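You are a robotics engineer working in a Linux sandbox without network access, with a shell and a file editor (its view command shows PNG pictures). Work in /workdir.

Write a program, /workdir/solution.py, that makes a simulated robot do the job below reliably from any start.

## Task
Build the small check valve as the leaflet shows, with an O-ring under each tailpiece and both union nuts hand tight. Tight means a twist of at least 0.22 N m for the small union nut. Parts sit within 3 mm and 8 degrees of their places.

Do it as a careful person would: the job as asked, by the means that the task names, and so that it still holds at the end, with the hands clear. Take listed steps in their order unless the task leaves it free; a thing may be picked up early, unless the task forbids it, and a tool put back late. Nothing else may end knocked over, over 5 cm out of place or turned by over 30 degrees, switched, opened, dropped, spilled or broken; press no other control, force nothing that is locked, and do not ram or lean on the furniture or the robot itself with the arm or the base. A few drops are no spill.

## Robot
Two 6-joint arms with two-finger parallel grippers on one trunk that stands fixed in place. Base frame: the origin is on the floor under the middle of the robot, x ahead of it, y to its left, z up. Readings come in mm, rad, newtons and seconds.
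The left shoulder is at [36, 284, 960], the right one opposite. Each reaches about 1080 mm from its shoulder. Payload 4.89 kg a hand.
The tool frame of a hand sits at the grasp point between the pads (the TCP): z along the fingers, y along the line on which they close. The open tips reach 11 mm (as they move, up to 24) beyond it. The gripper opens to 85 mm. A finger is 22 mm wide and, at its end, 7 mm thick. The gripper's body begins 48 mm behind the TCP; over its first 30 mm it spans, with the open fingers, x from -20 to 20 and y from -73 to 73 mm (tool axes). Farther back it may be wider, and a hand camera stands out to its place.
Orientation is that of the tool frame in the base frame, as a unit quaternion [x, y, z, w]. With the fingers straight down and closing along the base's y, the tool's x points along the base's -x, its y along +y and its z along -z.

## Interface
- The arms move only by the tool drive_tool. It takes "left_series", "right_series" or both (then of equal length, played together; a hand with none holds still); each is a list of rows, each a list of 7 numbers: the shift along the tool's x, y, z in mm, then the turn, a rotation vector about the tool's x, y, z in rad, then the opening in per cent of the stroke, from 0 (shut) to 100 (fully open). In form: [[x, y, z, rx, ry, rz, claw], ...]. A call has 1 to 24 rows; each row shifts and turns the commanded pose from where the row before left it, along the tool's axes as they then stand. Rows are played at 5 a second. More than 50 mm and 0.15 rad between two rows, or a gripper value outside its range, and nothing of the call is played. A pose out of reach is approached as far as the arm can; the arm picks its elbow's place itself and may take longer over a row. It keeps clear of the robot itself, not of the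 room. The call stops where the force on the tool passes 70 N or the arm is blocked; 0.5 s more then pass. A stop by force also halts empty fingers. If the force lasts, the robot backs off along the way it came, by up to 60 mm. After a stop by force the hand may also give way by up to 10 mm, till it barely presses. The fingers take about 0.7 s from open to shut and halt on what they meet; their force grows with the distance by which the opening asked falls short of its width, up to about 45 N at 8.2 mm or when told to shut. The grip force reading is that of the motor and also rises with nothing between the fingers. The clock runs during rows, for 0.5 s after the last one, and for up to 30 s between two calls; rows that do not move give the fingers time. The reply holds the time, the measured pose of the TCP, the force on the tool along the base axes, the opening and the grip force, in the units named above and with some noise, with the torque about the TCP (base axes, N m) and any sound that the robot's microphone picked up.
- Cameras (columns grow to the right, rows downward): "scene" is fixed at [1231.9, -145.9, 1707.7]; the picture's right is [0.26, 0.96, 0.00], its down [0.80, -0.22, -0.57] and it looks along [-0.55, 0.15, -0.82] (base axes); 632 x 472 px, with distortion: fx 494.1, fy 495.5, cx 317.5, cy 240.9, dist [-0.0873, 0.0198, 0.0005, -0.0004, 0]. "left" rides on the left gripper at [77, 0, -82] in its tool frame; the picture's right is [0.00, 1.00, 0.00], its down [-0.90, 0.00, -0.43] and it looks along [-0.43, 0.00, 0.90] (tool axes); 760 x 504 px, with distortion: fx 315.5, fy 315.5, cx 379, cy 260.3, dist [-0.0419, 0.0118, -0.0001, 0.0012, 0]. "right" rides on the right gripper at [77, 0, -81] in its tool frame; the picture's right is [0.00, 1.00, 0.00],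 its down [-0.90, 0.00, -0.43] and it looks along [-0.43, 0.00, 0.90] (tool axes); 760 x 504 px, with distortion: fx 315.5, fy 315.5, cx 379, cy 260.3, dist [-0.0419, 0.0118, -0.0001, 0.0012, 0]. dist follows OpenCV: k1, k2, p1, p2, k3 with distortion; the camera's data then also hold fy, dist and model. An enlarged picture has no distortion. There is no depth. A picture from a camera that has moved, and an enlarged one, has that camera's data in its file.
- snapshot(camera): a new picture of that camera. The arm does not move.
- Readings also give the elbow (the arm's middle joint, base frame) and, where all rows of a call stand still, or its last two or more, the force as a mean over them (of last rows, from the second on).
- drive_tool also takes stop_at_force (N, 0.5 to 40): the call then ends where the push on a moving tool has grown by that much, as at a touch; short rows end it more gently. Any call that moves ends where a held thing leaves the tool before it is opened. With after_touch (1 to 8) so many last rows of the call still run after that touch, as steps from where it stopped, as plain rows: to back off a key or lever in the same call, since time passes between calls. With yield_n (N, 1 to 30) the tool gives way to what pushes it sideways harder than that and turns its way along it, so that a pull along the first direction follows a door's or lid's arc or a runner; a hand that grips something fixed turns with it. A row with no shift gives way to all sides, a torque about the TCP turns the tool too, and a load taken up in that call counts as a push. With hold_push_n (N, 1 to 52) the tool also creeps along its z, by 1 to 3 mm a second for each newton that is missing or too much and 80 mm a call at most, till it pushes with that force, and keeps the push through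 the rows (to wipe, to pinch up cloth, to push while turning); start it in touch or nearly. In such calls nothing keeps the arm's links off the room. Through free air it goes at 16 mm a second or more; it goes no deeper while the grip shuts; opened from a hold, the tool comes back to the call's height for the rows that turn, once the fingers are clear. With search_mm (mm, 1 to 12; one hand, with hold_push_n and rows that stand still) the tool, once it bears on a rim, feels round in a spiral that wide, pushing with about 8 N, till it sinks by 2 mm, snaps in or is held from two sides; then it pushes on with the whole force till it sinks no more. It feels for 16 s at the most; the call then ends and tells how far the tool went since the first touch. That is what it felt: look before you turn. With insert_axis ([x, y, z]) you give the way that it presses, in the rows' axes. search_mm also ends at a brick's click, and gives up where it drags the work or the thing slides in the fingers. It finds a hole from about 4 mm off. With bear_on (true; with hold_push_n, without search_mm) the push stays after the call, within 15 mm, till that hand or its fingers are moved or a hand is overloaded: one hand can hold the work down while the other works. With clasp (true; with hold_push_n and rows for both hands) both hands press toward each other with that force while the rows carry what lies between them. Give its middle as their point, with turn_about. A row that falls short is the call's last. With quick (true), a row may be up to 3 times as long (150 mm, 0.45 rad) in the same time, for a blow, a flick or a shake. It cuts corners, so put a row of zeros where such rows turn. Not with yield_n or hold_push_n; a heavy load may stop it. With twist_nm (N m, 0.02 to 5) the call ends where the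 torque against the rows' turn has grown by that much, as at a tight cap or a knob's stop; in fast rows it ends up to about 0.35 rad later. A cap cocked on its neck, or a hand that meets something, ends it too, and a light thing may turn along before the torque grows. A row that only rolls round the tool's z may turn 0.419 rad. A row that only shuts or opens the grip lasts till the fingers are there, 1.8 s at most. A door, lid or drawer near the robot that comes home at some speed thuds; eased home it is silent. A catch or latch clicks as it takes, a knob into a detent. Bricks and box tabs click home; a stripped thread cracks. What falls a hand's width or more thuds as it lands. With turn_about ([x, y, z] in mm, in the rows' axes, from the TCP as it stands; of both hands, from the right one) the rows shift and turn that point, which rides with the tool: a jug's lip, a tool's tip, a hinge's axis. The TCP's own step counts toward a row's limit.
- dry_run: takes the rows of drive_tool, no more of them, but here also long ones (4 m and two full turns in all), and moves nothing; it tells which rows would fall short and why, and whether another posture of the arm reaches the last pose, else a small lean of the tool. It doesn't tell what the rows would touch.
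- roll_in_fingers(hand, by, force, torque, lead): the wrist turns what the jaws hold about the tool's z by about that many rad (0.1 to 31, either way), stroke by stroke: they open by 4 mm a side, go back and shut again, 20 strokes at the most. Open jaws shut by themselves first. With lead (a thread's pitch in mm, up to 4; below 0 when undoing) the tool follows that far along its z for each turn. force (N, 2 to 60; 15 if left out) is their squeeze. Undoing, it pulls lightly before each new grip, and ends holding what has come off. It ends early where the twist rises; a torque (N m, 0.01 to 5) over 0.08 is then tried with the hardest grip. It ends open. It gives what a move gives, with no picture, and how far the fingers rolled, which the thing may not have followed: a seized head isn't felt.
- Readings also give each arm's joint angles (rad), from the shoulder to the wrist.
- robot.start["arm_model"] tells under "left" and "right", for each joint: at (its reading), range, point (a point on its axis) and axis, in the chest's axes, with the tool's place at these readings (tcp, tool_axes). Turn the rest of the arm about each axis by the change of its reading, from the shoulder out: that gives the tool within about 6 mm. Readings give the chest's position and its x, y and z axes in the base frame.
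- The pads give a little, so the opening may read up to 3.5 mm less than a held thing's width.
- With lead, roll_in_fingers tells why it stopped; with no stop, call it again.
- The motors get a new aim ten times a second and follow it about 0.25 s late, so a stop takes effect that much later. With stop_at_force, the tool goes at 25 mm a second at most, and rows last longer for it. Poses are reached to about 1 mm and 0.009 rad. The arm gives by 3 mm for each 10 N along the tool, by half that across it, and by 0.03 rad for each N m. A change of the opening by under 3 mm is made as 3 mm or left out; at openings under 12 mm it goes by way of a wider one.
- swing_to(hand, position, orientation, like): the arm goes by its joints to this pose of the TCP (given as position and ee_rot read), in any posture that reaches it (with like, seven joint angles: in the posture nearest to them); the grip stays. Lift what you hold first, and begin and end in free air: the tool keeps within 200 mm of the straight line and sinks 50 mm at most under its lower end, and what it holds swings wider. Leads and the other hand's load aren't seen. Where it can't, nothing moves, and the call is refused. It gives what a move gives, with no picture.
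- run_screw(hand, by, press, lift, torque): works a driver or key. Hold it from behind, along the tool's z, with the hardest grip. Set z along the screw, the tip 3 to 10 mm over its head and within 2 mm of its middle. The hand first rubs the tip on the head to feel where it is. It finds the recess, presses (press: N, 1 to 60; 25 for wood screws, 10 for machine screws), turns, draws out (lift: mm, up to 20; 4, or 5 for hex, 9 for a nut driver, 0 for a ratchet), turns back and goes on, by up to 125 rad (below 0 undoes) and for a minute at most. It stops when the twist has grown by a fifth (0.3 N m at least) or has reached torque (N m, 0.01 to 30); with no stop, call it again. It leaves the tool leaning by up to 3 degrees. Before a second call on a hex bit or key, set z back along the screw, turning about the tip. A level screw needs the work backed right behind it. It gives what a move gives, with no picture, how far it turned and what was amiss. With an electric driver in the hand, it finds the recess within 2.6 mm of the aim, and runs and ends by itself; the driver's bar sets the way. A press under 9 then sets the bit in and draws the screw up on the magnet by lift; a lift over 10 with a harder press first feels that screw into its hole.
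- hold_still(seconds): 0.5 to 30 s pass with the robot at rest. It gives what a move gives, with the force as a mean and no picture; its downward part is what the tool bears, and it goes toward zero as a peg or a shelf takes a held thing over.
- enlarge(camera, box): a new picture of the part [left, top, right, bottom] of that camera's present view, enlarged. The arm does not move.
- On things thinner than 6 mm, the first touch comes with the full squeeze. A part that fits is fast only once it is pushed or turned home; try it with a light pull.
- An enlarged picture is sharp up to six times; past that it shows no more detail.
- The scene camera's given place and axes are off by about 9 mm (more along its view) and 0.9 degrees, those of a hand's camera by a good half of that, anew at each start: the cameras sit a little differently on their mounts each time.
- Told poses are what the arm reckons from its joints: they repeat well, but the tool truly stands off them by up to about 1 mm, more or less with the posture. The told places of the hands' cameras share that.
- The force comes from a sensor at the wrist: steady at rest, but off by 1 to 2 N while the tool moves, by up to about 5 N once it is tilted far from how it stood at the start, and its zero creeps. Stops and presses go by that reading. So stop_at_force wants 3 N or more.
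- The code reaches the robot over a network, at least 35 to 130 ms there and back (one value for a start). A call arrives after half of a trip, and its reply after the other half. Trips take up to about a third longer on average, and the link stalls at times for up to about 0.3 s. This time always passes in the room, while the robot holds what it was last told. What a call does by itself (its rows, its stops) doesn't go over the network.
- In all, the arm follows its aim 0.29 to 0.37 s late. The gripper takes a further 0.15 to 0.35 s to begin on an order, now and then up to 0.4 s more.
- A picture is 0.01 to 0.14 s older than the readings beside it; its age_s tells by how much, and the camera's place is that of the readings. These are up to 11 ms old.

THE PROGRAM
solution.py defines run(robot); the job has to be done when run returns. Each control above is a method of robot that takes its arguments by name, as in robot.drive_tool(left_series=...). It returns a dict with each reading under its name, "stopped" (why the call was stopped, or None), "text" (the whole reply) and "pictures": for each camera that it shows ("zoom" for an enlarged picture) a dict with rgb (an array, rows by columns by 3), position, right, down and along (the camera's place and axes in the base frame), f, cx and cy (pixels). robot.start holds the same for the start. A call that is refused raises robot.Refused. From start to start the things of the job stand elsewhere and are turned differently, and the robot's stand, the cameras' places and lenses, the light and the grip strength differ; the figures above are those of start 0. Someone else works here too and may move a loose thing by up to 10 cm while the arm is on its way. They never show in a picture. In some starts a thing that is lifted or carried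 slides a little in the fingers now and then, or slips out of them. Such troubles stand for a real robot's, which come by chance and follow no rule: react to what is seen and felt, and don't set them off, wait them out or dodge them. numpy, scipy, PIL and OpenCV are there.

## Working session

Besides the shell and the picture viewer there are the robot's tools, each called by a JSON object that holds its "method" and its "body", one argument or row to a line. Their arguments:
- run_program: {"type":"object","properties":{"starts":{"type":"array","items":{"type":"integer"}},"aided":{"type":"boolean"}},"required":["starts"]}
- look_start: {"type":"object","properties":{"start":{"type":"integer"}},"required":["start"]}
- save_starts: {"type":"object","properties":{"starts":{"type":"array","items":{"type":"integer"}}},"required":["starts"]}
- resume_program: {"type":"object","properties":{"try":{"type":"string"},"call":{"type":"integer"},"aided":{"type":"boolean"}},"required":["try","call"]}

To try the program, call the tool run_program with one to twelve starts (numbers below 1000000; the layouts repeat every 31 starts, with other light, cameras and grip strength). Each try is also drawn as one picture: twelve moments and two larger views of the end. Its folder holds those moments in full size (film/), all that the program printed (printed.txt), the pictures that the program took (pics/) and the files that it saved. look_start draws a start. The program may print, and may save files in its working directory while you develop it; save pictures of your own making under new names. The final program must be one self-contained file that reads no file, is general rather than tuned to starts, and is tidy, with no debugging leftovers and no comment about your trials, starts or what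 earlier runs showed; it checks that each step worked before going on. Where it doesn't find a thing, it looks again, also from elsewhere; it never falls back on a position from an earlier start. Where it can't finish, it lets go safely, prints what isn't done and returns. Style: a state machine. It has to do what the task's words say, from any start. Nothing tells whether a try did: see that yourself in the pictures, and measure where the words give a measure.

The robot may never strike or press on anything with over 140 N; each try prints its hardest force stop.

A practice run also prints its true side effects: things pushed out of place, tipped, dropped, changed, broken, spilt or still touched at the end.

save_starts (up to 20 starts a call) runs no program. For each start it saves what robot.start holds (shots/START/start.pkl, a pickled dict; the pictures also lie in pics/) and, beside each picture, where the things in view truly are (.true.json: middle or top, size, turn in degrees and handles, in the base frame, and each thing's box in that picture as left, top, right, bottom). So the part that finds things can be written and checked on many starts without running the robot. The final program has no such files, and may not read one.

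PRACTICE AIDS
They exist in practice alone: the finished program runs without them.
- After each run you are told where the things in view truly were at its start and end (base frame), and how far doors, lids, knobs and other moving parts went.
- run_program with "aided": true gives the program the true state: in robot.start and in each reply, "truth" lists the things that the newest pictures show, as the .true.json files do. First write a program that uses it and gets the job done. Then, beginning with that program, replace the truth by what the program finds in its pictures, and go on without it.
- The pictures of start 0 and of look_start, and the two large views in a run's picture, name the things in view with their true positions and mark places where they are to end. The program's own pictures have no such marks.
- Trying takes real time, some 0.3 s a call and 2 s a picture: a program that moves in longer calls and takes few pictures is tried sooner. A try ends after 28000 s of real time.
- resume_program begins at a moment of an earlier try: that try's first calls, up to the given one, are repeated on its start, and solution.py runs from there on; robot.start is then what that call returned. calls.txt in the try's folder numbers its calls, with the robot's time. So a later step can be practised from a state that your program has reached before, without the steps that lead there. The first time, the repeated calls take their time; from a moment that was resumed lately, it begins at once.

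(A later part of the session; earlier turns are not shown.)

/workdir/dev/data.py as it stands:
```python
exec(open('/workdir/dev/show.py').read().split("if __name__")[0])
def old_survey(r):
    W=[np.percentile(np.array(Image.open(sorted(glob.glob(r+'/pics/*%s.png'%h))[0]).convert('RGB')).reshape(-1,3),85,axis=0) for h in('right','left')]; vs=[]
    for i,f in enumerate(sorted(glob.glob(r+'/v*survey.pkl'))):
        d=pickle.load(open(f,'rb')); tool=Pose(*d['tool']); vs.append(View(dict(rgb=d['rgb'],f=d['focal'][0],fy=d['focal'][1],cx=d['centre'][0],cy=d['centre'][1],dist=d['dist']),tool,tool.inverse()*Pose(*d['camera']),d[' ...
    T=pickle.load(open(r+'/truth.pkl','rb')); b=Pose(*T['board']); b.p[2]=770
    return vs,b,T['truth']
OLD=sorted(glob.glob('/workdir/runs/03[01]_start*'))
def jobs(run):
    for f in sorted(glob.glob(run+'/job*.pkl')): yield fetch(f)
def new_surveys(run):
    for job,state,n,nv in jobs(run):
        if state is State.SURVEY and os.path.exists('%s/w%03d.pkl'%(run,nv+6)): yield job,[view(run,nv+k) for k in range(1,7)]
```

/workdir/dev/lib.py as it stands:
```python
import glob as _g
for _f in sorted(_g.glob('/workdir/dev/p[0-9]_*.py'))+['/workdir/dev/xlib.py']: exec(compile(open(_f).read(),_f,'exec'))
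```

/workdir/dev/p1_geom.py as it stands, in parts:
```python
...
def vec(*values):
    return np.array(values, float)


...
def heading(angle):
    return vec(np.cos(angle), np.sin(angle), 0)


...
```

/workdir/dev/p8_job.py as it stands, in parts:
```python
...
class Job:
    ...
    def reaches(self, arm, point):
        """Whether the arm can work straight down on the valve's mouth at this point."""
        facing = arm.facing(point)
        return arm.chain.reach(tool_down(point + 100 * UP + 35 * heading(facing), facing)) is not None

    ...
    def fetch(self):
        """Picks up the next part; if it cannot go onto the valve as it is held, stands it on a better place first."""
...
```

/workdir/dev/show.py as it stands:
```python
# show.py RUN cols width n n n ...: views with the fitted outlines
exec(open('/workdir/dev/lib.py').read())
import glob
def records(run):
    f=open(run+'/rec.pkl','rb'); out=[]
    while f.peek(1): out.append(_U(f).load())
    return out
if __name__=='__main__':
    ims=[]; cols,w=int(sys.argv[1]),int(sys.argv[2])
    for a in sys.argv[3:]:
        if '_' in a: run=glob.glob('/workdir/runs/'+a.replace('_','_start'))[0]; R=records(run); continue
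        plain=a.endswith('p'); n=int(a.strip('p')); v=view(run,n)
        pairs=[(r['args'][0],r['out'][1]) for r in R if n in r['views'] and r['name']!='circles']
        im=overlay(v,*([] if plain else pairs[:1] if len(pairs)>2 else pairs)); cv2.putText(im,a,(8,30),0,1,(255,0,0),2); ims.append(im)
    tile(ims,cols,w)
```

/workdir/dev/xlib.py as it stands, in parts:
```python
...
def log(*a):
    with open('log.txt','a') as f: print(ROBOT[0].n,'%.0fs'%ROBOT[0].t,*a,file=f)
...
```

{"method": "run_program", "body": {
  "starts": [63,41,37,44],
  "aided": true
}}

```text
start 63: the program ran to its end; ended at 707 s after 377 calls; force stops 0; side effects: none; picture: runs/036_start63/film.png
truly, at the start (base frame, mm): clear valve body middle [770.0, 147.0, 784.0], turned 174.0 degrees; grey ball cage middle [825.0, -27.0, 795.0], turned 35.0 degrees; orange check ball middle [749.0, -19.0, 783.0], turned 69.0 degrees; thick seat seal middle [845.0, -110.0, 781.0], turned 0.0 degrees; small tailpiece middle [711.0, -147.0, 784.0], turned 51.0 degrees; small tailpiece middle [599.0, -82.0, 783.0], turned -73.0 degrees; white seat carrier middle [696.0, -29.0, 785.0], turned 76.0 degrees; thin o-ring middle [515.0, -15.0, 780.0], turned 0.0 degrees; small union nut middle [905.0, -8.0, 782.0], turned 109.0 degrees; thin o-ring middle [515.0, -100.0, 780.0], turned 0.0 degrees; small union nut middle [1031.0, -145.0, 779.0], turned 141.0 degrees; inlet tailpiece middle [528.0, 206.0, 791.0], turned 66.0 degrees; inlet union nut middle [545.0, 198.0, 791.0], turned -114.0 degrees; clear check valve middle [600.0, 174.0, 791.0], turned 66.0 degrees; valve leaflet middle [573.0, 422.0, 893.0], turned -1.0 degrees; outlet union nut middle [656.0, 149.0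, 791.0], turned 66.0 degrees
truly, at the end (base frame, mm): clear valve body middle [750.0, -78.0, 823.0], turned -143.0 degrees; grey ball cage middle [825.0, -27.0, 795.0], turned 35.0 degrees; orange check ball middle [749.0, -19.0, 783.0], turned 69.0 degrees; thick seat seal middle [845.0, -110.0, 781.0], turned 0.0 degrees; small tailpiece middle [711.0, -147.0, 784.0], turned 51.0 degrees; small tailpiece middle [599.0, -82.0, 783.0], turned -73.0 degrees; white seat carrier middle [696.0, -29.0, 785.0], turned 76.0 degrees; thin o-ring middle [515.0, -15.0, 780.0], turned 0.0 degrees; small union nut middle [905.0, -8.0, 782.0], turned 109.0 degrees; thin o-ring middle [515.0, -100.0, 780.0], turned 0.0 degrees; small union nut middle [1031.0, -145.0, 779.0], turned 141.0 degrees; valve leaflet middle [573.0, 422.0, 893.0], turned -1.0 degrees
truly, parts that move: desk sign back leaf turns from -20 (shut) to 0 (open) degrees: 0 at the start, 0 to 0 on the way, 0 at the end
stand: the right arm was stopped: stopped in row 1 (right hand): the held thing left the tool; the commanded pose is now the measured one
stand: no body is at [751. -78. 823.]
stand: no body is at [751. -79. 835.]
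stand: no body is at [751. -79. 826.]
not done: cage, ball, seat seal, carrier, O-ring, tailpiece, union nut, O-ring, tailpiece, union nut

start 41: the program ran to its end; ended at 660 s after 376 calls; force stops 0; side effects: none; picture: runs/036_start41/film.png
truly, at the start (base frame, mm): clear valve body middle [673.0, -85.0, 823.0], turned 127.0 degrees; grey ball cage middle [845.0, 112.0, 774.0], turned 179.0 degrees; orange check ball middle [736.0, 104.0, 771.0], turned -46.0 degrees; thick seat seal middle [845.0, -60.0, 781.0], turned 0.0 degrees; small tailpiece middle [589.0, 51.0, 783.0], turned 126.0 degrees; small tailpiece middle [586.0, -30.0, 783.0], turned -166.0 degrees; white seat carrier middle [655.0, 72.0, 783.0], turned -23.0 degrees; thin o-ring middle [515.0, 35.0, 780.0], turned 0.0 degrees; small union nut middle [818.0, 24.0, 783.0], turned 77.0 degrees; thin o-ring middle [515.0, -50.0, 780.0], turned 0.0 degrees; small union nut middle [947.0, -116.0, 779.0], turned -55.0 degrees; inlet union nut middle [545.0, 248.0, 791.0], turned -114.0 degrees; inlet tailpiece middle [528.0, 256.0, 791.0], turned 66.0 degrees; clear check valve middle [600.0, 224.0, 791.0], turned 66.0 degrees; outlet union nut middle [656.0, 199.0, 791.0], turned 66.0 degrees; outlet tailpiece middle [673.0, 191.0, 791.0], turned -114.0 degrees
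truly, at the end (base frame, mm): clear valve body middle [721.0, -50.0, 823.0], turned 157.0 degrees; grey ball cage middle [721.0, -50.0, 819.0], turned 77.0 degrees; orange check ball middle [721.0, -50.0, 830.0], turned -150.0 degrees; thick seat seal middle [720.0, -51.0, 848.0], turned -111.0 degrees; small tailpiece middle [589.0, 51.0, 783.0], turned 126.0 degrees; small tailpiece middle [586.0, -30.0, 783.0], turned -166.0 degrees; white seat carrier middle [655.0, 72.0, 783.0], turned -23.0 degrees; thin o-ring middle [515.0, 35.0, 780.0], turned 0.0 degrees; small union nut middle [818.0, 24.0, 783.0], turned 77.0 degrees; thin o-ring middle [515.0, -50.0, 780.0], turned 0.0 degrees; small union nut middle [947.0, -116.0, 779.0], turned -55.0 degrees; valve leaflet middle [577.0, 478.0, 893.0], turned 0.0 degrees
truly, parts that move: desk sign back leaf turns from -20 (shut) to 0 (open) degrees: 0 at the start, 0 to 0 on the way, 0 at the end
fetch: no seat seal is at [845. -60. 782.]
fetch: no seat seal is at [845. -60. 782.]
check: the seat seal is not in its place
fetch: no seat seal is in sight
not done: seat seal, carrier, O-ring, tailpiece, union nut, O-ring, tailpiece, union nut

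start 37: the program ran to its end; ended at 623 s after 331 calls; force stops 0; side effects: none; picture: runs/036_start37/film.png
truly, at the start (base frame, mm): clear valve body middle [513.0, 136.0, 785.0], turned -146.0 degrees; grey ball cage middle [867.0, -40.0, 795.0], turned -94.0 degrees; orange check ball middle [704.0, -83.0, 783.0], turned -75.0 degrees; thick seat seal middle [795.0, -60.0, 781.0], turned 0.0 degrees; small tailpiece middle [481.0, 98.0, 780.0], turned -16.0 degrees; small tailpiece middle [408.0, 58.0, 780.0], turned -88.0 degrees; white seat carrier middle [570.0, -70.0, 783.0], turned 77.0 degrees; thin o-ring middle [465.0, 35.0, 780.0], turned 0.0 degrees; small union nut middle [860.0, 32.0, 782.0], turned 98.0 degrees; thin o-ring middle [465.0, -50.0, 780.0], turned 0.0 degrees; small union nut middle [1002.0, -14.0, 777.0], turned 37.0 degrees; valve leaflet middle [520.0, 460.0, 893.0], turned 0.0 degrees; inlet union nut middle [495.0, 249.0, 791.0], turned -114.0 degrees; clear check valve middle [551.0, 224.0, 791.0], turned 66.0 degrees; inlet tailpiece middle [478.0, 256.0, 791.0], turned 66.0 degrees; outlet union nut middle [607.0, 200.0, 791.0], turned 66.0 degrees
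truly, at the end (base frame, mm): clear valve body middle [700.0, 30.0, 823.0], turned -127.0 degrees; grey ball cage middle [700.0, 30.0, 818.0], turned -32.0 degrees; orange check ball middle [700.0, 30.0, 830.0], turned -12.0 degrees; thick seat seal middle [795.0, -60.0, 781.0], turned 0.0 degrees; small tailpiece middle [477.0, 109.0, 779.0], turned -53.0 degrees; small tailpiece middle [408.0, 58.0, 780.0], turned -88.0 degrees; white seat carrier middle [570.0, -70.0, 783.0], turned 77.0 degrees; thin o-ring middle [465.0, 35.0, 780.0], turned 0.0 degrees; small union nut middle [860.0, 32.0, 782.0], turned 98.0 degrees; thin o-ring middle [465.0, -50.0, 780.0], turned 0.0 degrees; small union nut middle [1002.0, -14.0, 777.0], turned 37.0 degrees; valve leaflet middle [520.0, 460.0, 893.0], turned 0.0 degrees
truly, parts that move: desk sign back leaf turns from -20 (shut) to 0 (open) degrees: 0 at the start, 0 to 0 on the way, 0 at the end
fetch: no seat seal is at [795. -60. 782.]
fetch: no seat seal is at [795. -60. 782.]
fetch: no seat seal is at [795. -60. 782.]
fetch: the left camera has no place from which to see [1183.  157.  763.]
not done: seat seal, carrier, O-ring, tailpiece, union nut, O-ring, tailpiece, union nut

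start 44: the program ran to its end; ended at 1307 s after 772 calls; force stops 0; side effects: none; picture: runs/036_start44/film.png
truly, at the start (base frame, mm): clear valve body middle [641.0, 77.0, 823.0], turned -103.0 degrees; grey ball cage middle [760.0, 62.0, 795.0], turned 85.0 degrees; orange check ball middle [558.0, 54.0, 781.0], turned 114.0 degrees; thick seat seal middle [745.0, -10.0, 781.0], turned 0.0 degrees; small tailpiece middle [660.0, -61.0, 782.0], turned -88.0 degrees; small tailpiece middle [479.0, 100.0, 783.0], turned 105.0 degrees; white seat carrier middle [640.0, 156.0, 773.0], turned -17.0 degrees; thin o-ring middle [415.0, 85.0, 780.0], turned 0.0 degrees; small union nut middle [742.0, 123.0, 782.0], turned 85.0 degrees; thin o-ring middle [415.0, 0.0, 780.0], turned 0.0 degrees; small union nut middle [924.0, -50.0, 779.0], turned -37.0 degrees; outlet tailpiece middle [573.0, 241.0, 791.0], turned -114.0 degrees; outlet union nut middle [556.0, 249.0, 791.0], turned 66.0 degrees; clear check valve middle [500.0, 274.0, 791.0], turned 66.0 degrees; inlet union nut middle [445.0, 298.0, 791.0], turned -114.0 degrees; inlet tailpiece middle [428.0, 306.0, 791.0], turned 66.0 degrees
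truly, at the end (base frame, mm): clear valve body middle [640.0, 40.0, 851.0], turned -99.0 degrees; grey ball cage middle [640.0, 41.0, 846.0], turned -2.0 degrees; orange check ball middle [640.0, 41.0, 857.0], turned -42.0 degrees; thick seat seal middle [640.0, 41.0, 873.0], turned -105.0 degrees; small tailpiece middle [640.0, 41.0, 785.0], turned -6.0 degrees; small tailpiece middle [640.0, 41.0, 917.0], turned 43.0 degrees; white seat carrier middle [640.0, 40.0, 889.0], turned -77.0 degrees; small union nut middle [640.0, 40.0, 901.0], turned 151.0 degrees; thin o-ring middle [640.0, 40.0, 902.0], turned -101.0 degrees; small union nut middle [640.0, 40.0, 800.0], turned 109.0 degrees; valve leaflet middle [476.0, 479.0, 893.0], turned 0.0 degrees
truly, parts that move: desk sign back leaf turns from -20 (shut) to 0 (open) degrees: 0 at the start, 0 to 0 on the way, 0 at the end
fetch: no cage is at [760.  62. 795.]
fetch: no O-ring is at [415.  85. 780.]
nut tight at 0.35 N m
nut tight at 0.38 N m
```

```bash
cd /workdir; for s in 63 41 37 44; do ls -l --time-style=full-iso runs/036_start$s/job*.pkl | awk '{print substr($7,1,8)}' | sed -n '1p;$p' | tr '\n' ' '; echo; done; cat > dev/lg.sh <<'E'
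#!/bin/bash
# lg.sh RUN [from [to]]
awk -v a=${2:-0} -v b=${3:-99999} '$1+0>=a && $1+0<=b' /workdir/runs/${1/_/_start}/log.txt | sed 's/  */ /g; s/true-est/T/; s/\[ /[/g; s/ \]/]/g' | cut -c1-${W:-150}
E
chmod +x dev/lg.sh; dev/lg.sh 036_63 61 300
```

```text
06:32:33 06:49:01 
06:32:33 06:47:25 
06:32:33 06:46:40 
06:32:31 07:22:17 
61 102s survey body [772 147 784] t90 | ball [748 -18 782] t0 | n nut [906 -9 782] t0 | seal [844 -111 781] t0 | piece [598 -81 784] t0 | piece [710 -
61 102s == STAND cage
68 131s measure INLET_UP [21, 22] 0.47 [765. 94.7 784.6] d [-1.3 -0.8 0.7] [0.1 0.99 -0.] T [-0.3 0.6 -0.5] t90
71 136s circles 10.5 [23] 1.74 [765.2 94.7 784.2] d [0.2 -0.]
71 136s circles 15.67 [23] 0.95 [765.3 94.7 786.7] d [0.3 -0.]
71 136s grasp right cost 146 lean 90 tilt 0 0.3s
74 140s pick INLET_UP 24 0.52 d(tool) [0.2 0.5 1.5] [-57.3 -0.2] w 64.3 T [0.2 0.7 0.9] t90
76 144s feel pick False short [-0.1 -0.5 -0.3] at [770.2 145.9 798.6] w 64.3
79 149s !! stopped in row 1 (right hand): the held thing left the tool; the comma 
79 149s PRINT stand: the right arm was stopped: stopped in row 1 (right hand): the held thing left the tool; the commanded pose is now the measured on
79 149s SETBACK
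79 149s == RECOVER cage
83 159s == SURVEY cage
106 199s survey body [775 173 784] t90 | ball [749 -18 782] t0 | n nut [906 -8 782] t0 | piece [598 -82 784] t0 | seal [844 -110 781] t0 | cage [825 -
106 199s == STAND cage
113 222s measure INLET_UP [31, 32] 0.54 [765.8 119.6 783.1] d [-0.8 -1.7 0.1] [0.16 0.99 0.02] T [-0.3 0.1 1.1] t90
116 226s circles 10.5 [33] 1.51 [765.6 119.6 784.] d [-0.2 0.]
116 226s circles 15.67 [33] 0.84 [765.7 119.6 784.3] d [-0.1 -0.]
116 226s grasp right cost 170 lean 90 tilt 15 0.4s
119 229s pick INLET_UP 34 0.49 d(tool) [0.3 0.2 0.6] [-57.3 0.6] w 64.1 T [-0.2 0.4 1.7] t90
123 235s feel pick False short [-0. -0.5 -0.5] at [772. 170.6 792.] w 64.1
129 250s feel put_down True short [0.6 0.3 8.7] at [770.1 -89.2 804.9] w 48.7
131 253s == STAND cage
138 264s measure INLET_UP [35, 36] 0.38 [761.3 -37.4 791.] d [3.3 1.8 -2.6] [0.24 -0.97 0.05] T [-0.8 -0.2 2.5] t90
141 267s circles 10.5 [37] 0.46 [787.7 -137.7 798.4] d [1.3 0.4]
141 267s circles 15.67 [37] 1.24 [786.6 -138.2 794.6] d [0.2 -0.]
141 267s grasp right cost 64 lean 60 tilt 27 0.2s
144 269s pick INLET_UP 38 0.39 d(tool) [-0.1 0.6 1.8] [49.2 -0.2] w 64.3 T [-0. -1. 4.] t90
146 274s feel pick False short [-0.2 0.2 -0.1] at [776.8 -100.3 801.8] w 64.3
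152 292s feel put_down True short [-0.2 -0.1 8.9] at [754.5 -86.2 837.5] w 48.7
154 295s == STAND cage
161 306s measure INLET_UP [39, 40] 0.28 [751.3 -83.8 771.5] d [2.4 -3.6 -0.6] [0.9 0.4] T [0.8 0.5 -0.5] t0
164 308s circles 10.5 [41] 0.57 [750. -84. 875.5] d [-2.9 -0.8]
164 308s circles 15.67 [41] 1.27 [753. -83.5 875.5] d [0. -0.3]
164 308s grasp right cost -2 lean 0 tilt 1 0.2s
167 312s pick INLET_UP 42 0.42 d(tool) [0.3 -0.8 -0.2] [0.3 -0.1] w 64.1 T [0.7 1.3 -0.7] t0
169 317s feel pick False short [0. 0.4 0.2] at [752.6 -83. 850.6] w 64.1
174 325s feel put_down True short [0. 0.3 8.5] at [749.9 -79.1 851.] w 49.2
176 328s == STAND cage
183 342s measure INLET_UP [43, 44] 0.36 [749.4 -79.2 771.1] d [0.6 0.5 -0.6] [1.1 0.3] T [0.5 -0.1 -0.1] t0
186 344s circles 10.5 [45] 0.52 [750.6 -77.2 875.1] d [-0.9 1.4]
186 344s circles 15.67 [45] 1.18 [749.7 -77.7 875.1] d [-1.8 0.9]
186 344s grasp right cost -2 lean 0 tilt 1 0.2s
189 348s pick INLET_UP 46 0.41 d(tool) [0.1 0.1 -0.1] [0.1 -0.2] w 64.1 T [0.6 -0.1 -0.2] t0
191 353s feel pick False short [0.4 -0.2 -0.3] at [751.4 -79. 849.7] w 64.1
196 362s feel put_down True short [-0.4 0.3 8.4] at [749.8 -79.5 850.3] w 48.7
198 364s == STAND cage
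205 378s measure INLET_UP [47, 48] 0.29 [751.4 -76.3 771.2] d [1.5 1.4 -0.5] [-0.5 -1.8] T [-0. -1. -0.2] t0
208 381s circles 10.5 [49] 0.47 [749.2 -80.6 875.1] d [-1.3 -1.]
208 381s circles 15.67 [49] 1.14 [750. -77.9 875.2] d [-0.6 1.7]
208 381s grasp right cost -1 lean 0 tilt 2 0.2s
211 386s pick INLET_UP 50 0.41 d(tool) [-3.6 -1.8 -1.4] [0.8 -0.3] w 64.1 T [-3.4 -3.2 -1.6] t0
211 386s PRINT stand: no body is at [751. -78. 823.]
211 386s SETBACK
211 386s == RECOVER cage
214 393s == SURVEY cage
235 424s survey ball [748 -18 782] t0 | piece [598 -82 784] t0 | n nut [906 -10 782] t0 | cage [824 -27 795] t0 | -ring [514 -99 780] t0 | seal [844 -
235 424s == STAND cage
242 460s measure INLET_UP [57, 58] 0.33 [750.2 -79.3 769.5] d [0.8 0.5 -0.6] [-0.1 0.6] T [0.9 -0.2 1.5] t0
245 463s circles 10.5 [59] 0.60 [746.8 -75.8 873.5] d [-3.1 2.6]
245 463s circles 15.67 [59] 1.15 [750.4 -78.1 873.5] d [0.4 0.2]
245 463s grasp right cost -2 lean 0 tilt 1 0.2s
248 467s pick INLET_UP 60 0.38 d(tool) [0.3 -0.7 0.3] [0.1 -0.2] w 64.1 T [0.8 0.5 1.7] t0
251 472s feel pick False short [-0. 0.1 0.4] at [750. -78.5 848.9] w 64.1
256 481s feel put_down True short [-0.4 0.3 6.2] at [748.9 -79.5 848.8] w 48.7
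258 484s == STAND cage
265 498s measure INLET_UP [61, 62] 0.38 [748. -78.8 770.9] d [0.2 1. 1.5] [1.2 0.4] T [1. -0.5 0.1] t0
268 500s circles 10.5 [63] 0.52 [748.3 -79.5 874.9] d [-1.8 -1.4]
268 500s circles 15.67 [63] 1.25 [749.6 -79.1 874.9] d [-0.5 -1.]
268 500s grasp right cost -2 lean 0 tilt 1 0.2s
271 505s pick INLET_UP 64 0.40 d(tool) [0.1 -0.2 -0.2] [0.2 0.1] w 64.1 T [1.1 -0.3 -0.1] t0
273 509s feel pick False short [-0.1 -0.3 0.6] at [749.5 -78.6 850.4] w 64.1
278 518s feel put_down True short [-0. 0.3 8.3] at [749.2 -79.8 850.8] w 49.2
280 521s == STAND cage
287 534s measure INLET_UP [65, 66] 0.38 [748.7 -79.4 770.9] d [0.7 0.5 -0.6] [1.3 0.3] T [0.1 0.1 0.1] t0
290 537s circles 10.5 [67] 0.52 [749.2 -79.4 874.9] d [-1.9 -0.7]
290 537s circles 15.67 [67] 1.25 [750.4 -79.1 874.9] d [-0.7 -0.4]
290 537s grasp right cost -2 lean 0 tilt 1 0.2s
293 542s pick INLET_UP 68 0.43 d(tool) [0.2 -0.3 0.1] [-0.1 0.] w 64.3 T [0.2 0.4 0.2] t0
295 546s feel pick False short [0.7 0.3 0.5] at [751.2 -78.6 850.3] w 64.3
300 555s feel put_down True short [-0.3 0. 7.8] at [749.5 -79.4 850.7] w 49.2
```

```bash
cd /workdir; dev/lg.sh 036_41 61 | grep -v "circles\|grasp\|SETBACK"; 
```

```text
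61 105s survey n nut [819 25 782] t0 | piece [586 -30 783] t0 | n nut [947 -114 780] t22 | piece [588 51 783] t0 | body [674 -84 822] t0 | seal [845 -
61 105s == STAND cage
68 140s measure INLET_UP [21, 22] 0.40 [674. -84.4 771.1] d [-1.3 -0.4 1.1] [-1.8 -0.1] T [0.7 -0.5 -0.1] t2
74 146s pick INLET_UP 24 0.41 d(tool) [-0.3 0.3 -0.] [0.1 -0.9] w 64.4 T [0.4 -0.9 -0.1] t2
76 151s feel pick False short [0.8 -0.2 0.3] at [672.3 -84.7 850.3] w 64.4
81 160s feel put_down True short [0.3 -0.1 9.2] at [720.5 -50.2 851.6] w 48.7
83 163s == STAND cage
90 177s measure INLET_UP [25, 26] 0.29 [718.8 -49.9 773.9] d [-1. 1.2 1.6] [0.5 0.7] T [1.7 -0.7 -2.9] t0
93 180s == FETCH cage
100 192s measure CAGE [28, 29] 0.69 [844.6 87.6 773.9] d [-0.3 -0.6 0.5] [0.02 1. -0.] T [-0. -0.6 0.2] t90
106 202s pick CAGE 31 0.74 d(tool) [-0.2 0.3 0.] [-57.3 -0.1] w 42.0 T [0.2 -0.8 0.2] t90
109 206s feel pick False short [-0.1 -0.5 -0.4] at [840.4 112.2 790.3] w 42.0
112 209s sight CAGE 32 0.72 d(tool) [-0.7 0.2 0.1] [-57.3 -0.1] w 27.5 T [-0.2 -0.6 0.3] t90
114 214s sight CAGE 33 0.73 d(tool) [-0. 0. 0.] [-57.3 -0.1] w 27.5 T [0.3 0.6 0.8] t90
116 219s feel put_down True short [-0.1 0.2 8.1] at [640.4 9.9 801.] w 27.5
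118 222s == FETCH cage
125 234s measure CAGE [34, 35] 0.63 [665.2 9.4 784.1] d [0.6 1.4 0.4] [-1. 0.06 0.] T [-0.2 0. -0.2] t90
131 239s pick CAGE 37 0.78 d(tool) [-0.3 0.1 0.2] [55.3 -0.1] w 42.3 T [-0.5 -0. -0.1] t90
133 243s feel pick False short [-0.1 0.3 0.2] at [630.7 11.9 801.2] w 42.3
136 245s sight CAGE 38 0.80 d(tool) [-0.5 0.7 0.4] [55.2 0.2] w 27.5 T [-0.1 0. -0.3] t90
139 254s sight CAGE 39 0.81 d(tool) [0. 0. 0.1] [55.2 0.1] w 27.5 T [-0.6 0.2 0.1] t0
141 258s feel put_down True short [0.1 -0.5 8.] at [626.1 -97.5 804.9] w 27.5
143 261s == FETCH cage
150 275s measure CAGE [40, 41] 0.79 [620. -81.2 770.] d [-0.3 0.1 0.3] [-0. -0.] T [0.1 0.2 0.] t0
156 282s pick CAGE 43 0.80 d(tool) [-0.2 0.2 -0.2] [-0.3 -0.] w 42.3 T [-0. -0. -0.1] t0
158 284s feel pick False short [-0.1 -0.5 -0.3] at [619.8 -81.7 831.1] w 42.3
161 288s sight CAGE 44 0.82 d(tool) [-0.1 0. -0.1] [-0.2 0.4] w 27.5 T [-0. -0.4 0.1] t0
161 288s == INSERT cage
169 300s sight CAGE 47 0.78 d(tool) [0. -0.1 0.1] [-0.2 0.4] w 27.5 T [-0.3 0.1 -0.8] t0
172 309s feel insert False short [0.5 0.2 -1.2] at [720.7 -50. 900.2] w 27.5
174 312s == CHECK cage
180 320s measure CAGE [48, 49] 0.76 [720.9 -50.1 794.] d [0.3 -0.1 0.6] [0.1 0.] T [0. 0.1 -1.] t0
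180 320s measure CAGE [48, 49] 0.76 [720.9 -50.1 794.] d [0.3 -0.1 -7.4] [0.1 -0.] T [0. 0.1 -1.] t0
180 320s measure CAGE [48, 49] 0.76 [720.9 -50.1 794.] d [0.3 -0.1 -15.4] [0.1 0.] T [0. 0.1 -1.] t0
180 320s == FETCH ball
187 332s measure BALL [50, 51] 0.96 [736. 104. 760.1] d [0.2 0.3 0.6] [0. 0.] T [-0. -0. -0.6] t0
190 338s pick BALL 52 1.00 d(tool) [-0.4 0. 0.4] [-0.1 -0.1] w 38.3 T [-0.1 -0.4 -0.1] t0
192 341s feel pick False short [-0.5 -0.4 -0.4] at [735.5 103.6 791.5] w 38.3
195 344s sight BALL 53 0.88 d(tool) [-0.5 0.7 0.3] [-0.3 -0.1] w 22.9 T [-0.2 -0.8 -0.2] t0
195 344s == INSERT ball
203 354s sight BALL 56 0.80 d(tool) [0.3 0.1 -0.3] [-0.2 0.] w 22.9 T [-1. 0.1 0.4] t0
205 358s feel insert False short [-0.1 -0.2 -0.5] at [719.7 -49.9 899.8] w 22.9
207 361s == CHECK ball
213 368s measure BALL [57, 58] 0.61 [720.7 -49.9 818.8] d [0.2 0.1 0.8] [0. 0.] T [0.3 -0.1 -0.3] t8
213 368s measure BALL [57, 58] 0.61 [720.7 -49.9 818.9] d [0.2 0.1 -7.2] [0. 0.] T [0.3 -0.1 -0.4] t8
213 368s measure BALL [57, 58] 0.49 [720.3 -50.1 835.3] d [-0.2 -0.1 1.3] [0. 0.] T [0.7 0.1 -16.8] t8
213 368s == FETCH seat seal
220 378s measure SEAL [59, 60] 0.97 [845. -59.8 779.1] d [0.4 -0.5 0.7] [-0.1 -0.] T [0. -0.2 -0.7] t0
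223 384s pick SEAL 61 0.95 d(tool) [0.2 0.2 -0.1] [-0.2 -0.1] w 38.0 T [0.3 0. -0.8] t0
226 388s feel pick False short [0.4 -0.4 0.3] at [845.3 -60.2 803.4] w 38.0
227 389s PRINT fetch: no seat seal is at [845. -60. 782.]
227 389s == RECOVER seat seal
232 400s == SURVEY seat seal
255 440s survey n nut [819 25 782] t0 | piece [586 -30 783] t0 | piece [589 51 783] t0 | n nut [947 -114 780] t22 | -ring [514 34 780] t0 | rrier [655
255 440s == STAND seat seal
262 461s == FETCH seat seal
269 471s measure SEAL [70, 71] 0.95 [845.1 -59.9 779.3] d [0.6 -0.8 0.9] [0.7 0.6] T [-0.1 -0.1 -1.] t0
272 474s pick SEAL 72 0.96 d(tool) [0.2 0.2 0.1] [0.2 0.5] w 38.3 T [0. 0.1 -0.8] t0
274 476s feel pick False short [-0.4 -0.3 0.] at [845. -60. 803.3] w 38.3
275 478s PRINT fetch: no seat seal is at [845. -60. 782.]
275 478s == RECOVER seat seal
279 487s == SURVEY seat seal
300 521s survey n nut [819 24 782] t0 | body [722 -51 822] t0 | piece [589 50 783] t0 | piece [587 -31 783] t0 | n nut [948 -116 780] t22 | rrier [655
300 521s == STAND seat seal
307 543s == FETCH seat seal
314 553s measure SEAL [81, 82] 0.88 [844.8 -59.9 779.2] d [0.1 -0.2 0.7] [0.9 0.8] T [0.2 -0.1 -0.8] t0
317 555s pick SEAL 83 0.95 d(tool) [0.3 0.6 -0.3] [0.2 0.3] w 38.3 T [0.8 0.1 -1.1] t0
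319 558s feel pick False short [0.1 0.1 -0.] at [845.2 -59.5 803.1] w 38.3
322 560s sight SEAL 84 1.00 d(tool) [-0.9 0.3 0.5] [1.8 4.8] w 24.1 T [0.6 -1. 1.] t3
322 560s == INSERT seat seal
330 571s sight SEAL 87 0.99 d(tool) [0. 0. -0.] [1.7 4.2] w 24.1 T [-1.4 0.3 1.] t1
334 576s feel insert True short [0. -0. 3.1] at [720. -51.3 900.7] w 24.1
336 579s == CHECK seat seal
342 587s measure SEAL [88, 89] 0.37 [722.7 -52.7 830.] d [1.9 -3.9 -13.6] [-0.9 -21.5] T [-2.7 2.7 15.6] t19
342 587s measure SEAL [88, 89] 0.38 [723. -55. 841.3] d [1.9 -4.9 -10.1] [-7.3 6.7] T [-2.6 3.7 4.1] t19
342 587s measure SEAL [88, 89] 0.39 [720.3 -50.5 845.1] d [-0.8 -1. -14.3] [-6.8 -6.7] T [0. -0.2 0.3] t19
342 587s PRINT check: the seat seal is not in its place
342 587s == RECOVER seat seal
345 596s == SURVEY seat seal
366 632s survey n nut [819 25 782] t0 | piece [586 -30 783] t0 | piece [589 51 783] t0 | n nut [948 -116 780] t22 | body [721 -52 822] t0 | rrier [655
366 632s == STAND seat seal
367 643s == CHECK seat seal
373 652s measure SEAL [96, 97] 0.40 [719.6 -48.6 860.3] d [-1.2 0.7 16.9] [4.3 -6.8] T [0.2 -2.1 -14.9] t19
373 652s measure SEAL [96, 97] 0.41 [719.9 -53.5 857.5] d [-1.3 -4.3 6.1] [-3.3 -9.2] T [0.3 3. -12.1] t19
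373 652s measure SEAL [96, 97] 0.69 [719.7 -51.2 845.4] d [-0.7 -0.8 -14.1] [13. 14.] T [-0.3 -0.5 0.1] t19
373 652s == FETCH seat seal
373 652s PRINT fetch: no seat seal is in sight
373 652s == FINISH seat seal
373 652s PRINT not done: seat seal, carrier, O-ring, tailpiece, union nut, O-ring, tailpiece, union nut
376 660s end 8
```

```bash
cd /workdir; dev/lg.sh 036_37 61 | grep -v "circles\|SETBACK"; 
```

```text
61 105s survey body [512 137 784] t90 | ball [704 -84 782] t0 | n nut [860 32 782] t0 | seal [794 -60 782] t0 | -ring [464 35 780] t0 | cage [868 -40 
61 105s == STAND cage
68 134s measure INLET_UP [21, 22] 0.43 [541.6 93.1 784.8] d [0.6 -0.3 -0.4] [-0.55 0.83 -0.02] T [0. -0.5 1.3] t90
71 137s grasp right cost 186 lean 90 tilt 15 0.7s
74 141s pick INLET_UP 24 0.55 d(tool) [0. 0.5 -1.2] [-57.3 0.7] w 64.3 T [0.2 -0.4 0.] t90
77 146s feel pick False short [0.4 0.1 0.6] at [516.3 138.9 798.1] w 64.3
83 165s feel put_down True short [0.4 0.2 7.9] at [700.7 30.2 811.9] w 48.7
85 167s == STAND cage
92 180s measure INLET_UP [25, 26] 0.39 [736.4 68.7 796.7] d [6.9 -4.5 -0.3] [-0.56 -0.83 -0.03] T [-0.3 0.3 0.7] t90
95 183s grasp right cost 57 lean 45 tilt 47 0.2s
98 187s pick INLET_UP 28 0.45 d(tool) [-0.6 0.6 -1.2] [40. 0.] w 64.1 T [0.4 0.4 -0.6] t90
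101 193s feel pick False short [-0.7 0. 0.4] at [695.9 9.8 801.5] w 64.1
106 207s feel put_down True short [-0. -0.4 9.1] at [705.1 25.2 844.] w 48.7
108 210s == STAND cage
115 222s measure INLET_UP [29, 30] 0.37 [698.8 29.3 772.3] d [-0.1 0.3 -0.3] [1.1 0.5] T [0.2 0.2 -1.3] t0
118 225s == FETCH cage
125 237s measure CAGE [32, 33] 0.85 [867.4 -39.7 770.7] d [-0.7 0.2 0.2] [-0.3 -0.2] T [-0.3 -0.2 -0.7] t0
128 241s grasp right cost -2 lean 0 tilt 0 0.2s
131 246s pick CAGE 35 0.87 d(tool) [0.1 0.1 -0.1] [-0.4 0.] w 42.0 T [-0.1 -0.2 -0.7] t0
137 254s feel pick False short [0.1 -0. 0.2] at [867.2 -39.9 832.3] w 42.0
140 257s sight CAGE 36 0.84 d(tool) [-0.2 -0. -0.2] [-0.4 -0.5] w 27.6 T [-0.3 -0.2 -1.2] t1
140 257s == INSERT cage
148 269s sight CAGE 39 0.83 d(tool) [0.1 -0.1 0.] [-0.6 -0.5] w 27.6 T [0.3 -0.5 -1.2] t0
151 278s feel insert False short [0.3 0. -0.6] at [700.1 29.8 901.8] w 27.6
153 281s == CHECK cage
159 289s measure CAGE [40, 41] 0.76 [700. 29.5 794.1] d [-0.1 -0.4 0.3] [0. 0.] T [-0. -0.5 -1.1] t0
159 289s measure CAGE [40, 41] 0.77 [700. 29.5 794.1] d [-0.1 -0.4 -7.7] [0. 0.] T [-0. -0.5 -1.1] t0
159 289s measure CAGE [40, 41] 0.77 [700. 29.5 794.1] d [-0.1 -0.4 -15.7] [0. 0.] T [-0. -0.5 -1.1] t0
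159 289s == FETCH ball
166 303s measure BALL [42, 43] 1.00 [704.4 -82.8 771.9] d [-0.1 0.8 1.5] [0. 0.] T [-0.4 -0.2 -0.4] t0
166 303s grasp right cost -2 lean 0 tilt 0 0.2s
169 307s pick BALL 44 1.00 d(tool) [0.2 0.4 -0.3] [-0.2 0.1] w 38.4 T [0. -0.4 -0.8] t0
171 310s feel pick False short [-0.3 0. -0.4] at [704.1 -82.8 803.3] w 38.4
174 313s sight BALL 45 0.86 d(tool) [0.1 0.2 -0.4] [0.3 -0.1] w 22.8 T [0.2 -0.1 -0.4] t0
174 313s == INSERT ball
182 325s sight BALL 48 0.87 d(tool) [-0.3 0. 0.4] [0.3 -0.] w 22.8 T [0. -0.4 -0.4] t0
184 328s feel insert False short [-0. 0.2 0.2] at [699.8 30.1 901.] w 22.8
186 331s == CHECK ball
192 339s measure BALL [49, 50] 0.61 [699.9 29.7 819.8] d [-0. -0.3 1.3] [0. 0.] T [0.1 0.3 -1.3] t1
192 339s measure BALL [49, 50] 0.55 [699.5 29.6 836.4] d [-0.4 -0.5 9.9] [0. 0.] T [0.5 0.4 -17.9] t1
192 339s measure BALL [49, 50] 0.57 [699.5 29.6 836.4] d [-0.4 -0.5 1.9] [0. 0.] T [0.5 0.4 -17.9] t1
192 339s == FETCH seat seal
199 349s measure SEAL [51, 52] 0.97 [795.3 -59.8 779.4] d [0.8 -0.3 0.5] [-0.3 -0.1] T [-0.3 -0.2 -1.] t0
199 349s grasp right cost -1 lean 0 tilt 0 0.0s
202 352s pick SEAL 53 1.00 d(tool) [-0. 0.1 -0.4] [-0. -0.2] w 37.9 T [-0.1 -0.2 -1.4] t0
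204 354s feel pick False short [0.1 0.3 0.3] at [795.2 -59.6 803.6] w 37.9
205 356s PRINT fetch: no seat seal is at [795. -60. 782.]
205 356s == RECOVER seat seal
209 365s == SURVEY seat seal
232 404s survey n nut [860 32 782] t0 | rrier [570 -70 784] t0 | -ring [464 35 780] t0 | piece [409 59 780] t22 | -ring [464 -49 780] t0 | body [700 3
232 404s == STAND seat seal
239 434s == FETCH seat seal
246 445s measure SEAL [62, 63] 0.97 [795.3 -59.9 779.1] d [0.8 -0.3 0.2] [-0.3 -0.2] T [-0.3 -0.1 -0.8] t0
246 445s grasp right cost -1 lean 0 tilt 0 0.0s
249 448s pick SEAL 64 1.00 d(tool) [-0.1 -0.3 -0.5] [0.2 -0.] w 37.9 T [-0.6 -0.2 -1.3] t0
251 450s feel pick False short [-0. -0.1 -0.] at [795.2 -60.1 803.1] w 37.9
252 452s PRINT fetch: no seat seal is at [795. -60. 782.]
252 452s == RECOVER seat seal
256 461s == SURVEY seat seal
277 494s survey -ring [464 -51 780] t0 | body [700 29 822] t0 | n nut [860 32 782] t0 | -ring [464 34 780] t0 | rrier [571 -70 784] t0 | piece [409 58
277 494s == STAND seat seal
284 524s == FETCH seat seal
291 534s measure SEAL [73, 74] 0.98 [795.1 -59.8 779.7] d [0.7 -0. 0.8] [-0.1 0.] T [-0.1 -0.2 -1.3] t0
291 534s grasp right cost -1 lean 0 tilt 0 0.0s
294 537s pick SEAL 75 1.00 d(tool) [0.1 0. -0.1] [-0.1 -0.3] w 37.9 T [-0. -0.1 -1.4] t0
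296 539s feel pick False short [-0. -0.1 0.2] at [795. -59.9 803.9] w 37.9
297 541s PRINT fetch: no seat seal is at [795. -60. 782.]
297 541s == RECOVER seat seal
301 551s == SURVEY seat seal
322 586s survey n nut [860 32 782] t0 | -ring [464 35 780] t0 | -ring [464 -51 780] t0 | rrier [570 -70 784] t0 | body [700 29 822] t0 | piece [409 58
322 586s == STAND seat seal
329 615s == FETCH seat seal
331 623s PRINT fetch: the left camera has no place from which to see [1183. 157. 763.]
331 623s == FINISH seat seal
331 623s PRINT not done: seat seal, carrier, O-ring, tailpiece, union nut, O-ring, tailpiece, union nut
331 623s end 8
```

```bash
cd /workdir; dev/lg.sh 036_44 61 125| grep -v "SETBACK"; echo ...; grep -n "no O-ring" runs/036_start44/log.txt | cut -c1-60; dev/lg.sh 036_44 126 | grep -v "SETBACK\|circles\|grasp\|pick \|measure\|feel pick" | grep -v "sight \(CAGE\|BALL\|SEAL\|CARR\|O_RING\|TAIL\)"
```

```text
63 106s survey cage [759 61 796] t0 | n nut [742 123 783] t0 | piece [479 100 784] t0 | seal [744 -11 782] t0 | -ring [415 86 780] t0 | n nut [924 -52
63 106s == STAND cage
70 142s measure INLET_UP [21, 22] 0.39 [640.3 77. 769.3] d [-0.5 0.2 -1.2] [0.3 0.] T [0.4 -0. 1.7] t0
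73 145s circles 10.5 [23] 0.47 [642.6 76.8 873.3] d [1.7 -0.2]
73 145s circles 15.67 [23] 1.11 [641.2 77.4 873.3] d [0.4 0.4]
73 145s == FETCH cage
80 157s measure CAGE [24, 25] 0.87 [760.1 62.3 769.8] d [0.7 1.1 -0.8] [-0. -0.1] T [-0.1 -0.2 0.2] t0
83 160s circles 10.45 [26] 0.80 [761. 61.1 819.8] d [0.9 -1.1]
83 160s circles 12.05 [26] 2.24 [759.7 62.3 819.8] d [-0.4 0.1]
83 160s grasp right cost -2 lean 0 tilt 0 0.2s
86 164s pick CAGE 27 0.00 d(tool) [-1.8 -4.4 -0.9] [-0.1 -0.] w 42.3 T [-72.8 -76.3 -10.6] t90
86 164s PRINT fetch: no cage is at [760. 62. 795.]
86 164s == RECOVER cage
89 172s == SURVEY cage
113 211s survey piece [479 101 784] t0 | n nut [742 123 783] t0 | body [641 77 823] t0 | seal [744 -11 782] t0 | n nut [924 -52 781] t22 | -ring [415 
113 211s == STAND cage
120 251s measure INLET_UP [34, 35] 0.38 [639.5 76.4 770.7] d [-0.5 0. 0.2] [1.4 0.8] T [0.2 -0.1 0.3] t0
123 254s circles 10.5 [36] 0.52 [640.7 77.4 874.7] d [-1.4 -0.4]
123 254s circles 15.67 [36] 1.09 [640.6 77.4 874.7] d [-1.5 -0.4]
123 254s == FETCH cage
...
106:311 532s PRINT fetch: no O-ring is at [415.  85. 780.]
146 292s feel put_down True short [-0.5 0.8 8.4] at [500.7 24.9 813.9] w 27.5
148 294s == FETCH cage
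166 320s == INSERT cage
177 341s feel insert False short [0. -0.5 -1.2] at [640.9 77. 901.1] w 28.1
179 343s == CHECK cage
185 351s == FETCH ball
200 374s == INSERT ball
210 388s feel insert False short [-0. -0.1 0.1] at [640.9 77.3 900.3] w 22.9
212 390s == CHECK ball
218 398s == FETCH seat seal
237 419s == INSERT seat seal
248 434s feel insert True short [-0.3 0.1 2.1] at [641.1 77. 899.6] w 24.1
250 436s == CHECK seat seal
256 444s == FETCH carrier
271 472s == INSERT carrier
281 488s feel insert False short [0.1 -0.1 -0.1] at [641.6 77. 900.] w 30.4
283 490s == CHECK carrier
289 498s == PRESS carrier
293 507s feel press True short [-0. 0.3 4.8] at [641.1 77.5 900.6] w 0.0
294 510s !! snap
297 513s feel press True short [-0.3 -0.2 15.1] at [640.9 77.5 899.4] w 0.0
298 514s == FETCH O-ring
311 532s !! stopped in row 1 (right hand): the held thing left the tool; the comma 
311 532s PRINT fetch: no O-ring is at [415. 85. 780.]
311 532s == RECOVER O-ring
315 541s == SURVEY O-ring
339 581s survey piece [479 101 784] t0 | n nut [742 121 783] t0 | n nut [924 -51 781] t22 | piece [660 -69 780] t22 | body [641 77 823] t0 | -ring [41
339 581s == STAND O-ring
346 599s == FETCH O-ring
361 618s == INSERT O-ring
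371 633s !! stopped in row 10 (right hand): the force on the tool changed by as mu snap
371 633s feel insert True short [-0.1 0.6 0.6] at [645.5 93.4 899.7] w 0.0
373 636s == CHECK O-ring
379 643s == PRESS O-ring
383 652s feel press True short [0.6 -0.2 4.2] at [640.9 73. 899.5] w 28.1
387 658s feel press True short [0.2 0.1 14.2] at [640.7 73.1 899.7] w 28.1
388 659s == FETCH tailpiece
404 682s == INSERT tailpiece
414 697s feel insert True short [0.1 0.2 3.2] at [641.4 73.8 908.7] w 34.5
416 700s == CHECK tailpiece
422 707s == FETCH union nut
437 733s sight NUT 112 0.87 d(tool) [0.3 -0.1 -0.5] [-8.1 -0.5] w 51.6 T [-0.1 0.3 0.1] t0
437 733s == INSERT union nut
445 744s sight NUT 115 0.94 d(tool) [0.5 0. 2.9] [-12.4 0.] w 51.6 T [0.6 -0.5 -0.3] t5
449 753s feel insert True short [-0.7 0.5 3.6] at [637.8 74.6 900.3] w 51.6
451 756s == CHECK union nut
457 764s == SCREW union nut
464 779s sight NUT 118 0.63 d(tool) [0.6 0.1 -0.4] [-0. 0.] w 64.4 T [-0.3 0.6 -0.6] t0
474 795s sight NUT 119 0.62 d(tool) [-0.1 0.2 0.3] [0.2 -0.1] w 64.1 T [-0.2 0.6 0.3] t0
485 812s sight NUT 120 0.58 d(tool) [-0.3 -0.4 0.1] [-0.3 -0.2] w 64.4 T [-0.2 0.1 0.1] t0
496 829s sight NUT 121 0.56 d(tool) [0.8 -1.2 -0.4] [-0.5 -0.5] w 64.4 T [-0.6 0.7 -0.7] t0
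501 833s == TIGHTEN union nut
509 854s sight NUT 122 0.57 d(tool) [-0. 0. -0.1] [-1.6 0.3] w 51.9 T [0.2 0.7 -0.6] t0
520 866s sight NUT 123 0.56 d(tool) [0. -1.1 0.5] [-0.7 0.3] w 64.1 T [-0.7 -0.1 0.3] t1
524 882s !! stopped in row 20 (left hand): the torque grew by the amount asked; th 
524 882s twist [-0.12 0.01 -0.21] [0.07 -0.09 0.18] q6 -2.21 [0. 0.4 2.1] 51.6 [('body', 77.0), (' nut', -21.0)]
525 883s twist [0.05 -0.01 0.16] [-0.03 0.03 -0.15] q6 -2.23 [0.3 -0.6 1.2] 51.6 [('body', 77.0), (' nut', -22.0)]
526 884s twist [0.1 0.03 0.22] [0.03 -0.05 -0.16] q6 -2.27 [0.1 -0.3 1.9] 51.6 [('body', 76.0), (' nut', -25.0)]
527 885s twist [-0.11 0.24 0.27] [0.18 -0.21 -0.27] q6 -2.31 [0.6 0.6 2.1] 51.6 [('body', 76.0), (' nut', -27.0)]
528 887s twist [-0.17 0.21 0.29] [0.12 -0.13 -0.36] q6 -2.34 [0.6 1. 1.9] 51.6 [('body', 76.0), (' nut', -29.0)]
529 888s twist [-0.06 0.14 0.33] [0.01 -0.09 -0.41] q6 -2.39 [0.2 0.7 2.1] 51.6 [('body', 76.0), (' nut', -31.0)]
530 889s twist [0.07 -0.05 0.36] [-0.11 0.1 -0.4] q6 -2.43 [-0.1 -0.5 1.1] 51.6 [('body', 76.0), (' nut', -33.0)]
530 889s PRINT nut tight at 0.35 N m
530 889s == TURN_OVER O-ring
537 902s feel turn_over False short [0.3 0.3 0.4] at [625.5 36.2 1018.1] w 70.5
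546 931s feel put_down True short [0. 0.2 8.5] at [639.9 50.4 890.5] w 48.7
548 934s == STAND O-ring
555 947s == FETCH O-ring
572 967s == INSERT O-ring
582 983s feel insert False short [-0.4 -0.3 0.9] at [633.7 65.6 927.5] w 5.2
584 985s == CHECK O-ring
590 993s == PRESS O-ring
594 1001s !! stopped in row 15 (left hand): the force on the tool changed by as muc snap
594 1001s feel press True short [0.4 0.1 4.4] at [641.5 50.8 926.9] w 28.1
598 1008s feel press True short [-0.1 0.1 13.5] at [641.2 51. 927.] w 28.1
599 1009s == FETCH tailpiece
614 1029s == INSERT tailpiece
624 1043s feel insert True short [0.1 -0.4 3.4] at [640.5 51.1 938.6] w 33.9
626 1046s == CHECK tailpiece
632 1053s == FETCH union nut
650 1088s sight NUT 148 0.91 d(tool) [0.2 0.2 -0.6] [-15.1 0.2] w 51.6 T [0.9 0.1 -0.3] t16
650 1088s == INSERT union nut
658 1099s sight NUT 151 0.91 d(tool) [-0. -0. -0.] [-15. 0.1] w 51.6 T [0.5 0.2 -0.6] t0
665 1112s feel insert True short [0.5 -0.2 3.9] at [641.2 48.8 924.4] w 51.6
667 1115s == CHECK union nut
673 1123s == SCREW union nut
680 1138s sight NUT 154 0.63 d(tool) [0.4 -0. -0.2] [-0.3 -0.2] w 64.1 T [0.3 0.2 0.4] t0
689 1153s sight NUT 155 0.59 d(tool) [0.2 -0.7 -0.3] [-0.1 -0.1] w 64.1 T [-0.3 -0.2 -0.3] t0
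700 1170s sight NUT 156 0.56 d(tool) [-0.6 -0.2 0.2] [-0.5 -0.2] w 64.7 T [0.1 0.3 -0.5] t0
709 1184s sight NUT 157 0.55 d(tool) [-0.2 -0.7 0.2] [-0.5 -0.6] w 64.4 T [-0.3 0.7 0.4] t0
710 1185s == TIGHTEN union nut
718 1206s sight NUT 158 0.53 d(tool) [0.2 -0.6 -0.2] [-0.5 -0.4] w 51.9 T [0.4 0.9 -0.4] t0
727 1217s sight NUT 159 0.58 d(tool) [-0. -0.8 0.4] [0. -0.5] w 63.5 T [0.1 0.2 -0.3] t0
735 1234s !! stopped in row 21 (left hand): the torque grew by the amount asked; th 
735 1234s twist [0.2 0.03 -0.22] [-0.08 0.12 0.1] q6 -2.27 [0.5 -1.3 2.1] 51.9 [('body', -74.0), (' nut', 36.0), (' nut', 91.0)]
736 1235s twist [0.08 0.28 0.22] [0.09 -0.14 -0.26] q6 -2.30 [1.2 -0.5 1.5] 51.9 [('body', -75.0), (' nut', 35.0), (' nut', 90.0)]
737 1236s twist [0.11 0.19 0.14] [0.03 -0.07 -0.11] q6 -2.34 [0.7 -1. 1.3] 51.9 [('body', -75.0), (' nut', 35.0), (' nut', 87.0)]
738 1237s twist [0.15 0.04 0.19] [-0.05 0.06 -0.21] q6 -2.38 [0.3 -1.3 1.2] 51.9 [('body', -75.0), (' nut', 35.0), (' nut', 85.0)]
739 1239s twist [0.15 0.07 0.25] [-0.07 0.08 -0.31] q6 -2.42 [0.2 -0.9 1.1] 51.9 [('body', -75.0), (' nut', 35.0), (' nut', 83.0)]
740 1240s twist [0.2 0.07 0.27] [-0.08 0.13 -0.3] q6 -2.46 [0.5 -1.2 0.8] 51.9 [('body', -75.0), (' nut', 35.0), (' nut', 81.0)]
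741 1241s twist [0.1 0.06 0.36] [-0.06 0.09 -0.36] q6 -2.49 [0.2 -0.5 1.5] 51.9 [('body', -75.0), (' nut', 34.0), (' nut', 79.0)]
742 1242s twist [0.15 0.07 0.39] [-0.1 0.11 -0.4] q6 -2.53 [0.5 -0.9 1.4] 51.9 [('body', -75.0), (' nut', 34.0), (' nut', 76.0)]
742 1242s PRINT nut tight at 0.38 N m
742 1242s == TURN_OVER 
747 1251s sight NUT 160 0.68 d(tool) [-0.7 0.7 -0.9] [-0. -0.2] w 70.8 T [0.1 0.9 -0.7] t10
749 1255s feel turn_over False short [-0.1 -0.7 0.4] at [628.3 31.7 1043.6] w 70.8
756 1276s sight NUT 161 0.61 d(tool) [-0.1 -0.2 0.8] [0.3 -0.1] w 51.6 T [0.1 0.4 -0.4] t10
758 1281s sight NUT 162 0.56 d(tool) [0.1 -0.1 -0.] [0.3 0.1] w 51.6 T [-0.2 1.1 0.1] t1
760 1285s feel put_down True short [0.4 0.3 8.4] at [641.2 39.9 916.3] w 51.6
762 1288s == STAND 
769 1300s == FINISH 
772 1307s end 0
```

```bash
cd /workdir; cat > dev/t15.py <<'E'
exec(open('/workdir/dev/data.py').read())
job,state,n,nv=fetch('runs/036_start63/job0154.pkl'); b=job.bench
for arm in job.arms:
    print(arm.side,arm.chain.base,[ (z,max(r for r in range(600,900,5) if job.reaches(arm,vec(*(arm.chain.base+r*heading(-.4*arm.outward))[:2],z)))) for z in (876,903,930)])
E
python3 dev/t15.py; dev/lg.sh 036_44 298 339;  python3 dev/show.py 3 620 036_41 84 87 88p 89p 96p 97p
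```

```text
left [ 59.8 420.1 960. ] [(876, 845), (903, 835), (930, 825)]
right [  59.8 -419.9  960. ] [(876, 845), (903, 835), (930, 825)]
298 514s == FETCH O-ring
305 525s measure O_RING [80, 81] 1.00 [414.8 85.2 779.2] d [0. -0.8 0.2] [-0.3 -0.5] T [0.2 -0.2 -0.5] t0
305 525s grasp right cost -1 lean 0 tilt 1 0.0s
308 528s pick O_RING 82 1.00 d(tool) [0.2 -0.2 -0.] [-0.2 -0.5] w 13.9 T [-0. 0.1 -0.5] t0
310 530s feel pick False short [0.3 -0.3 -0.] at [398.8 84.8 803.4] w 13.9
311 532s !! stopped in row 1 (right hand): the held thing left the tool; the comma 
311 532s PRINT fetch: no O-ring is at [415. 85. 780.]
311 532s SETBACK
311 532s == RECOVER O-ring
315 541s == SURVEY O-ring
339 581s survey piece [479 101 784] t0 | n nut [742 121 783] t0 | n nut [924 -51 781] t22 | piece [660 -69 780] t22 | body [641 77 823] t0 | -ring [41
339 581s == STAND O-ring
```

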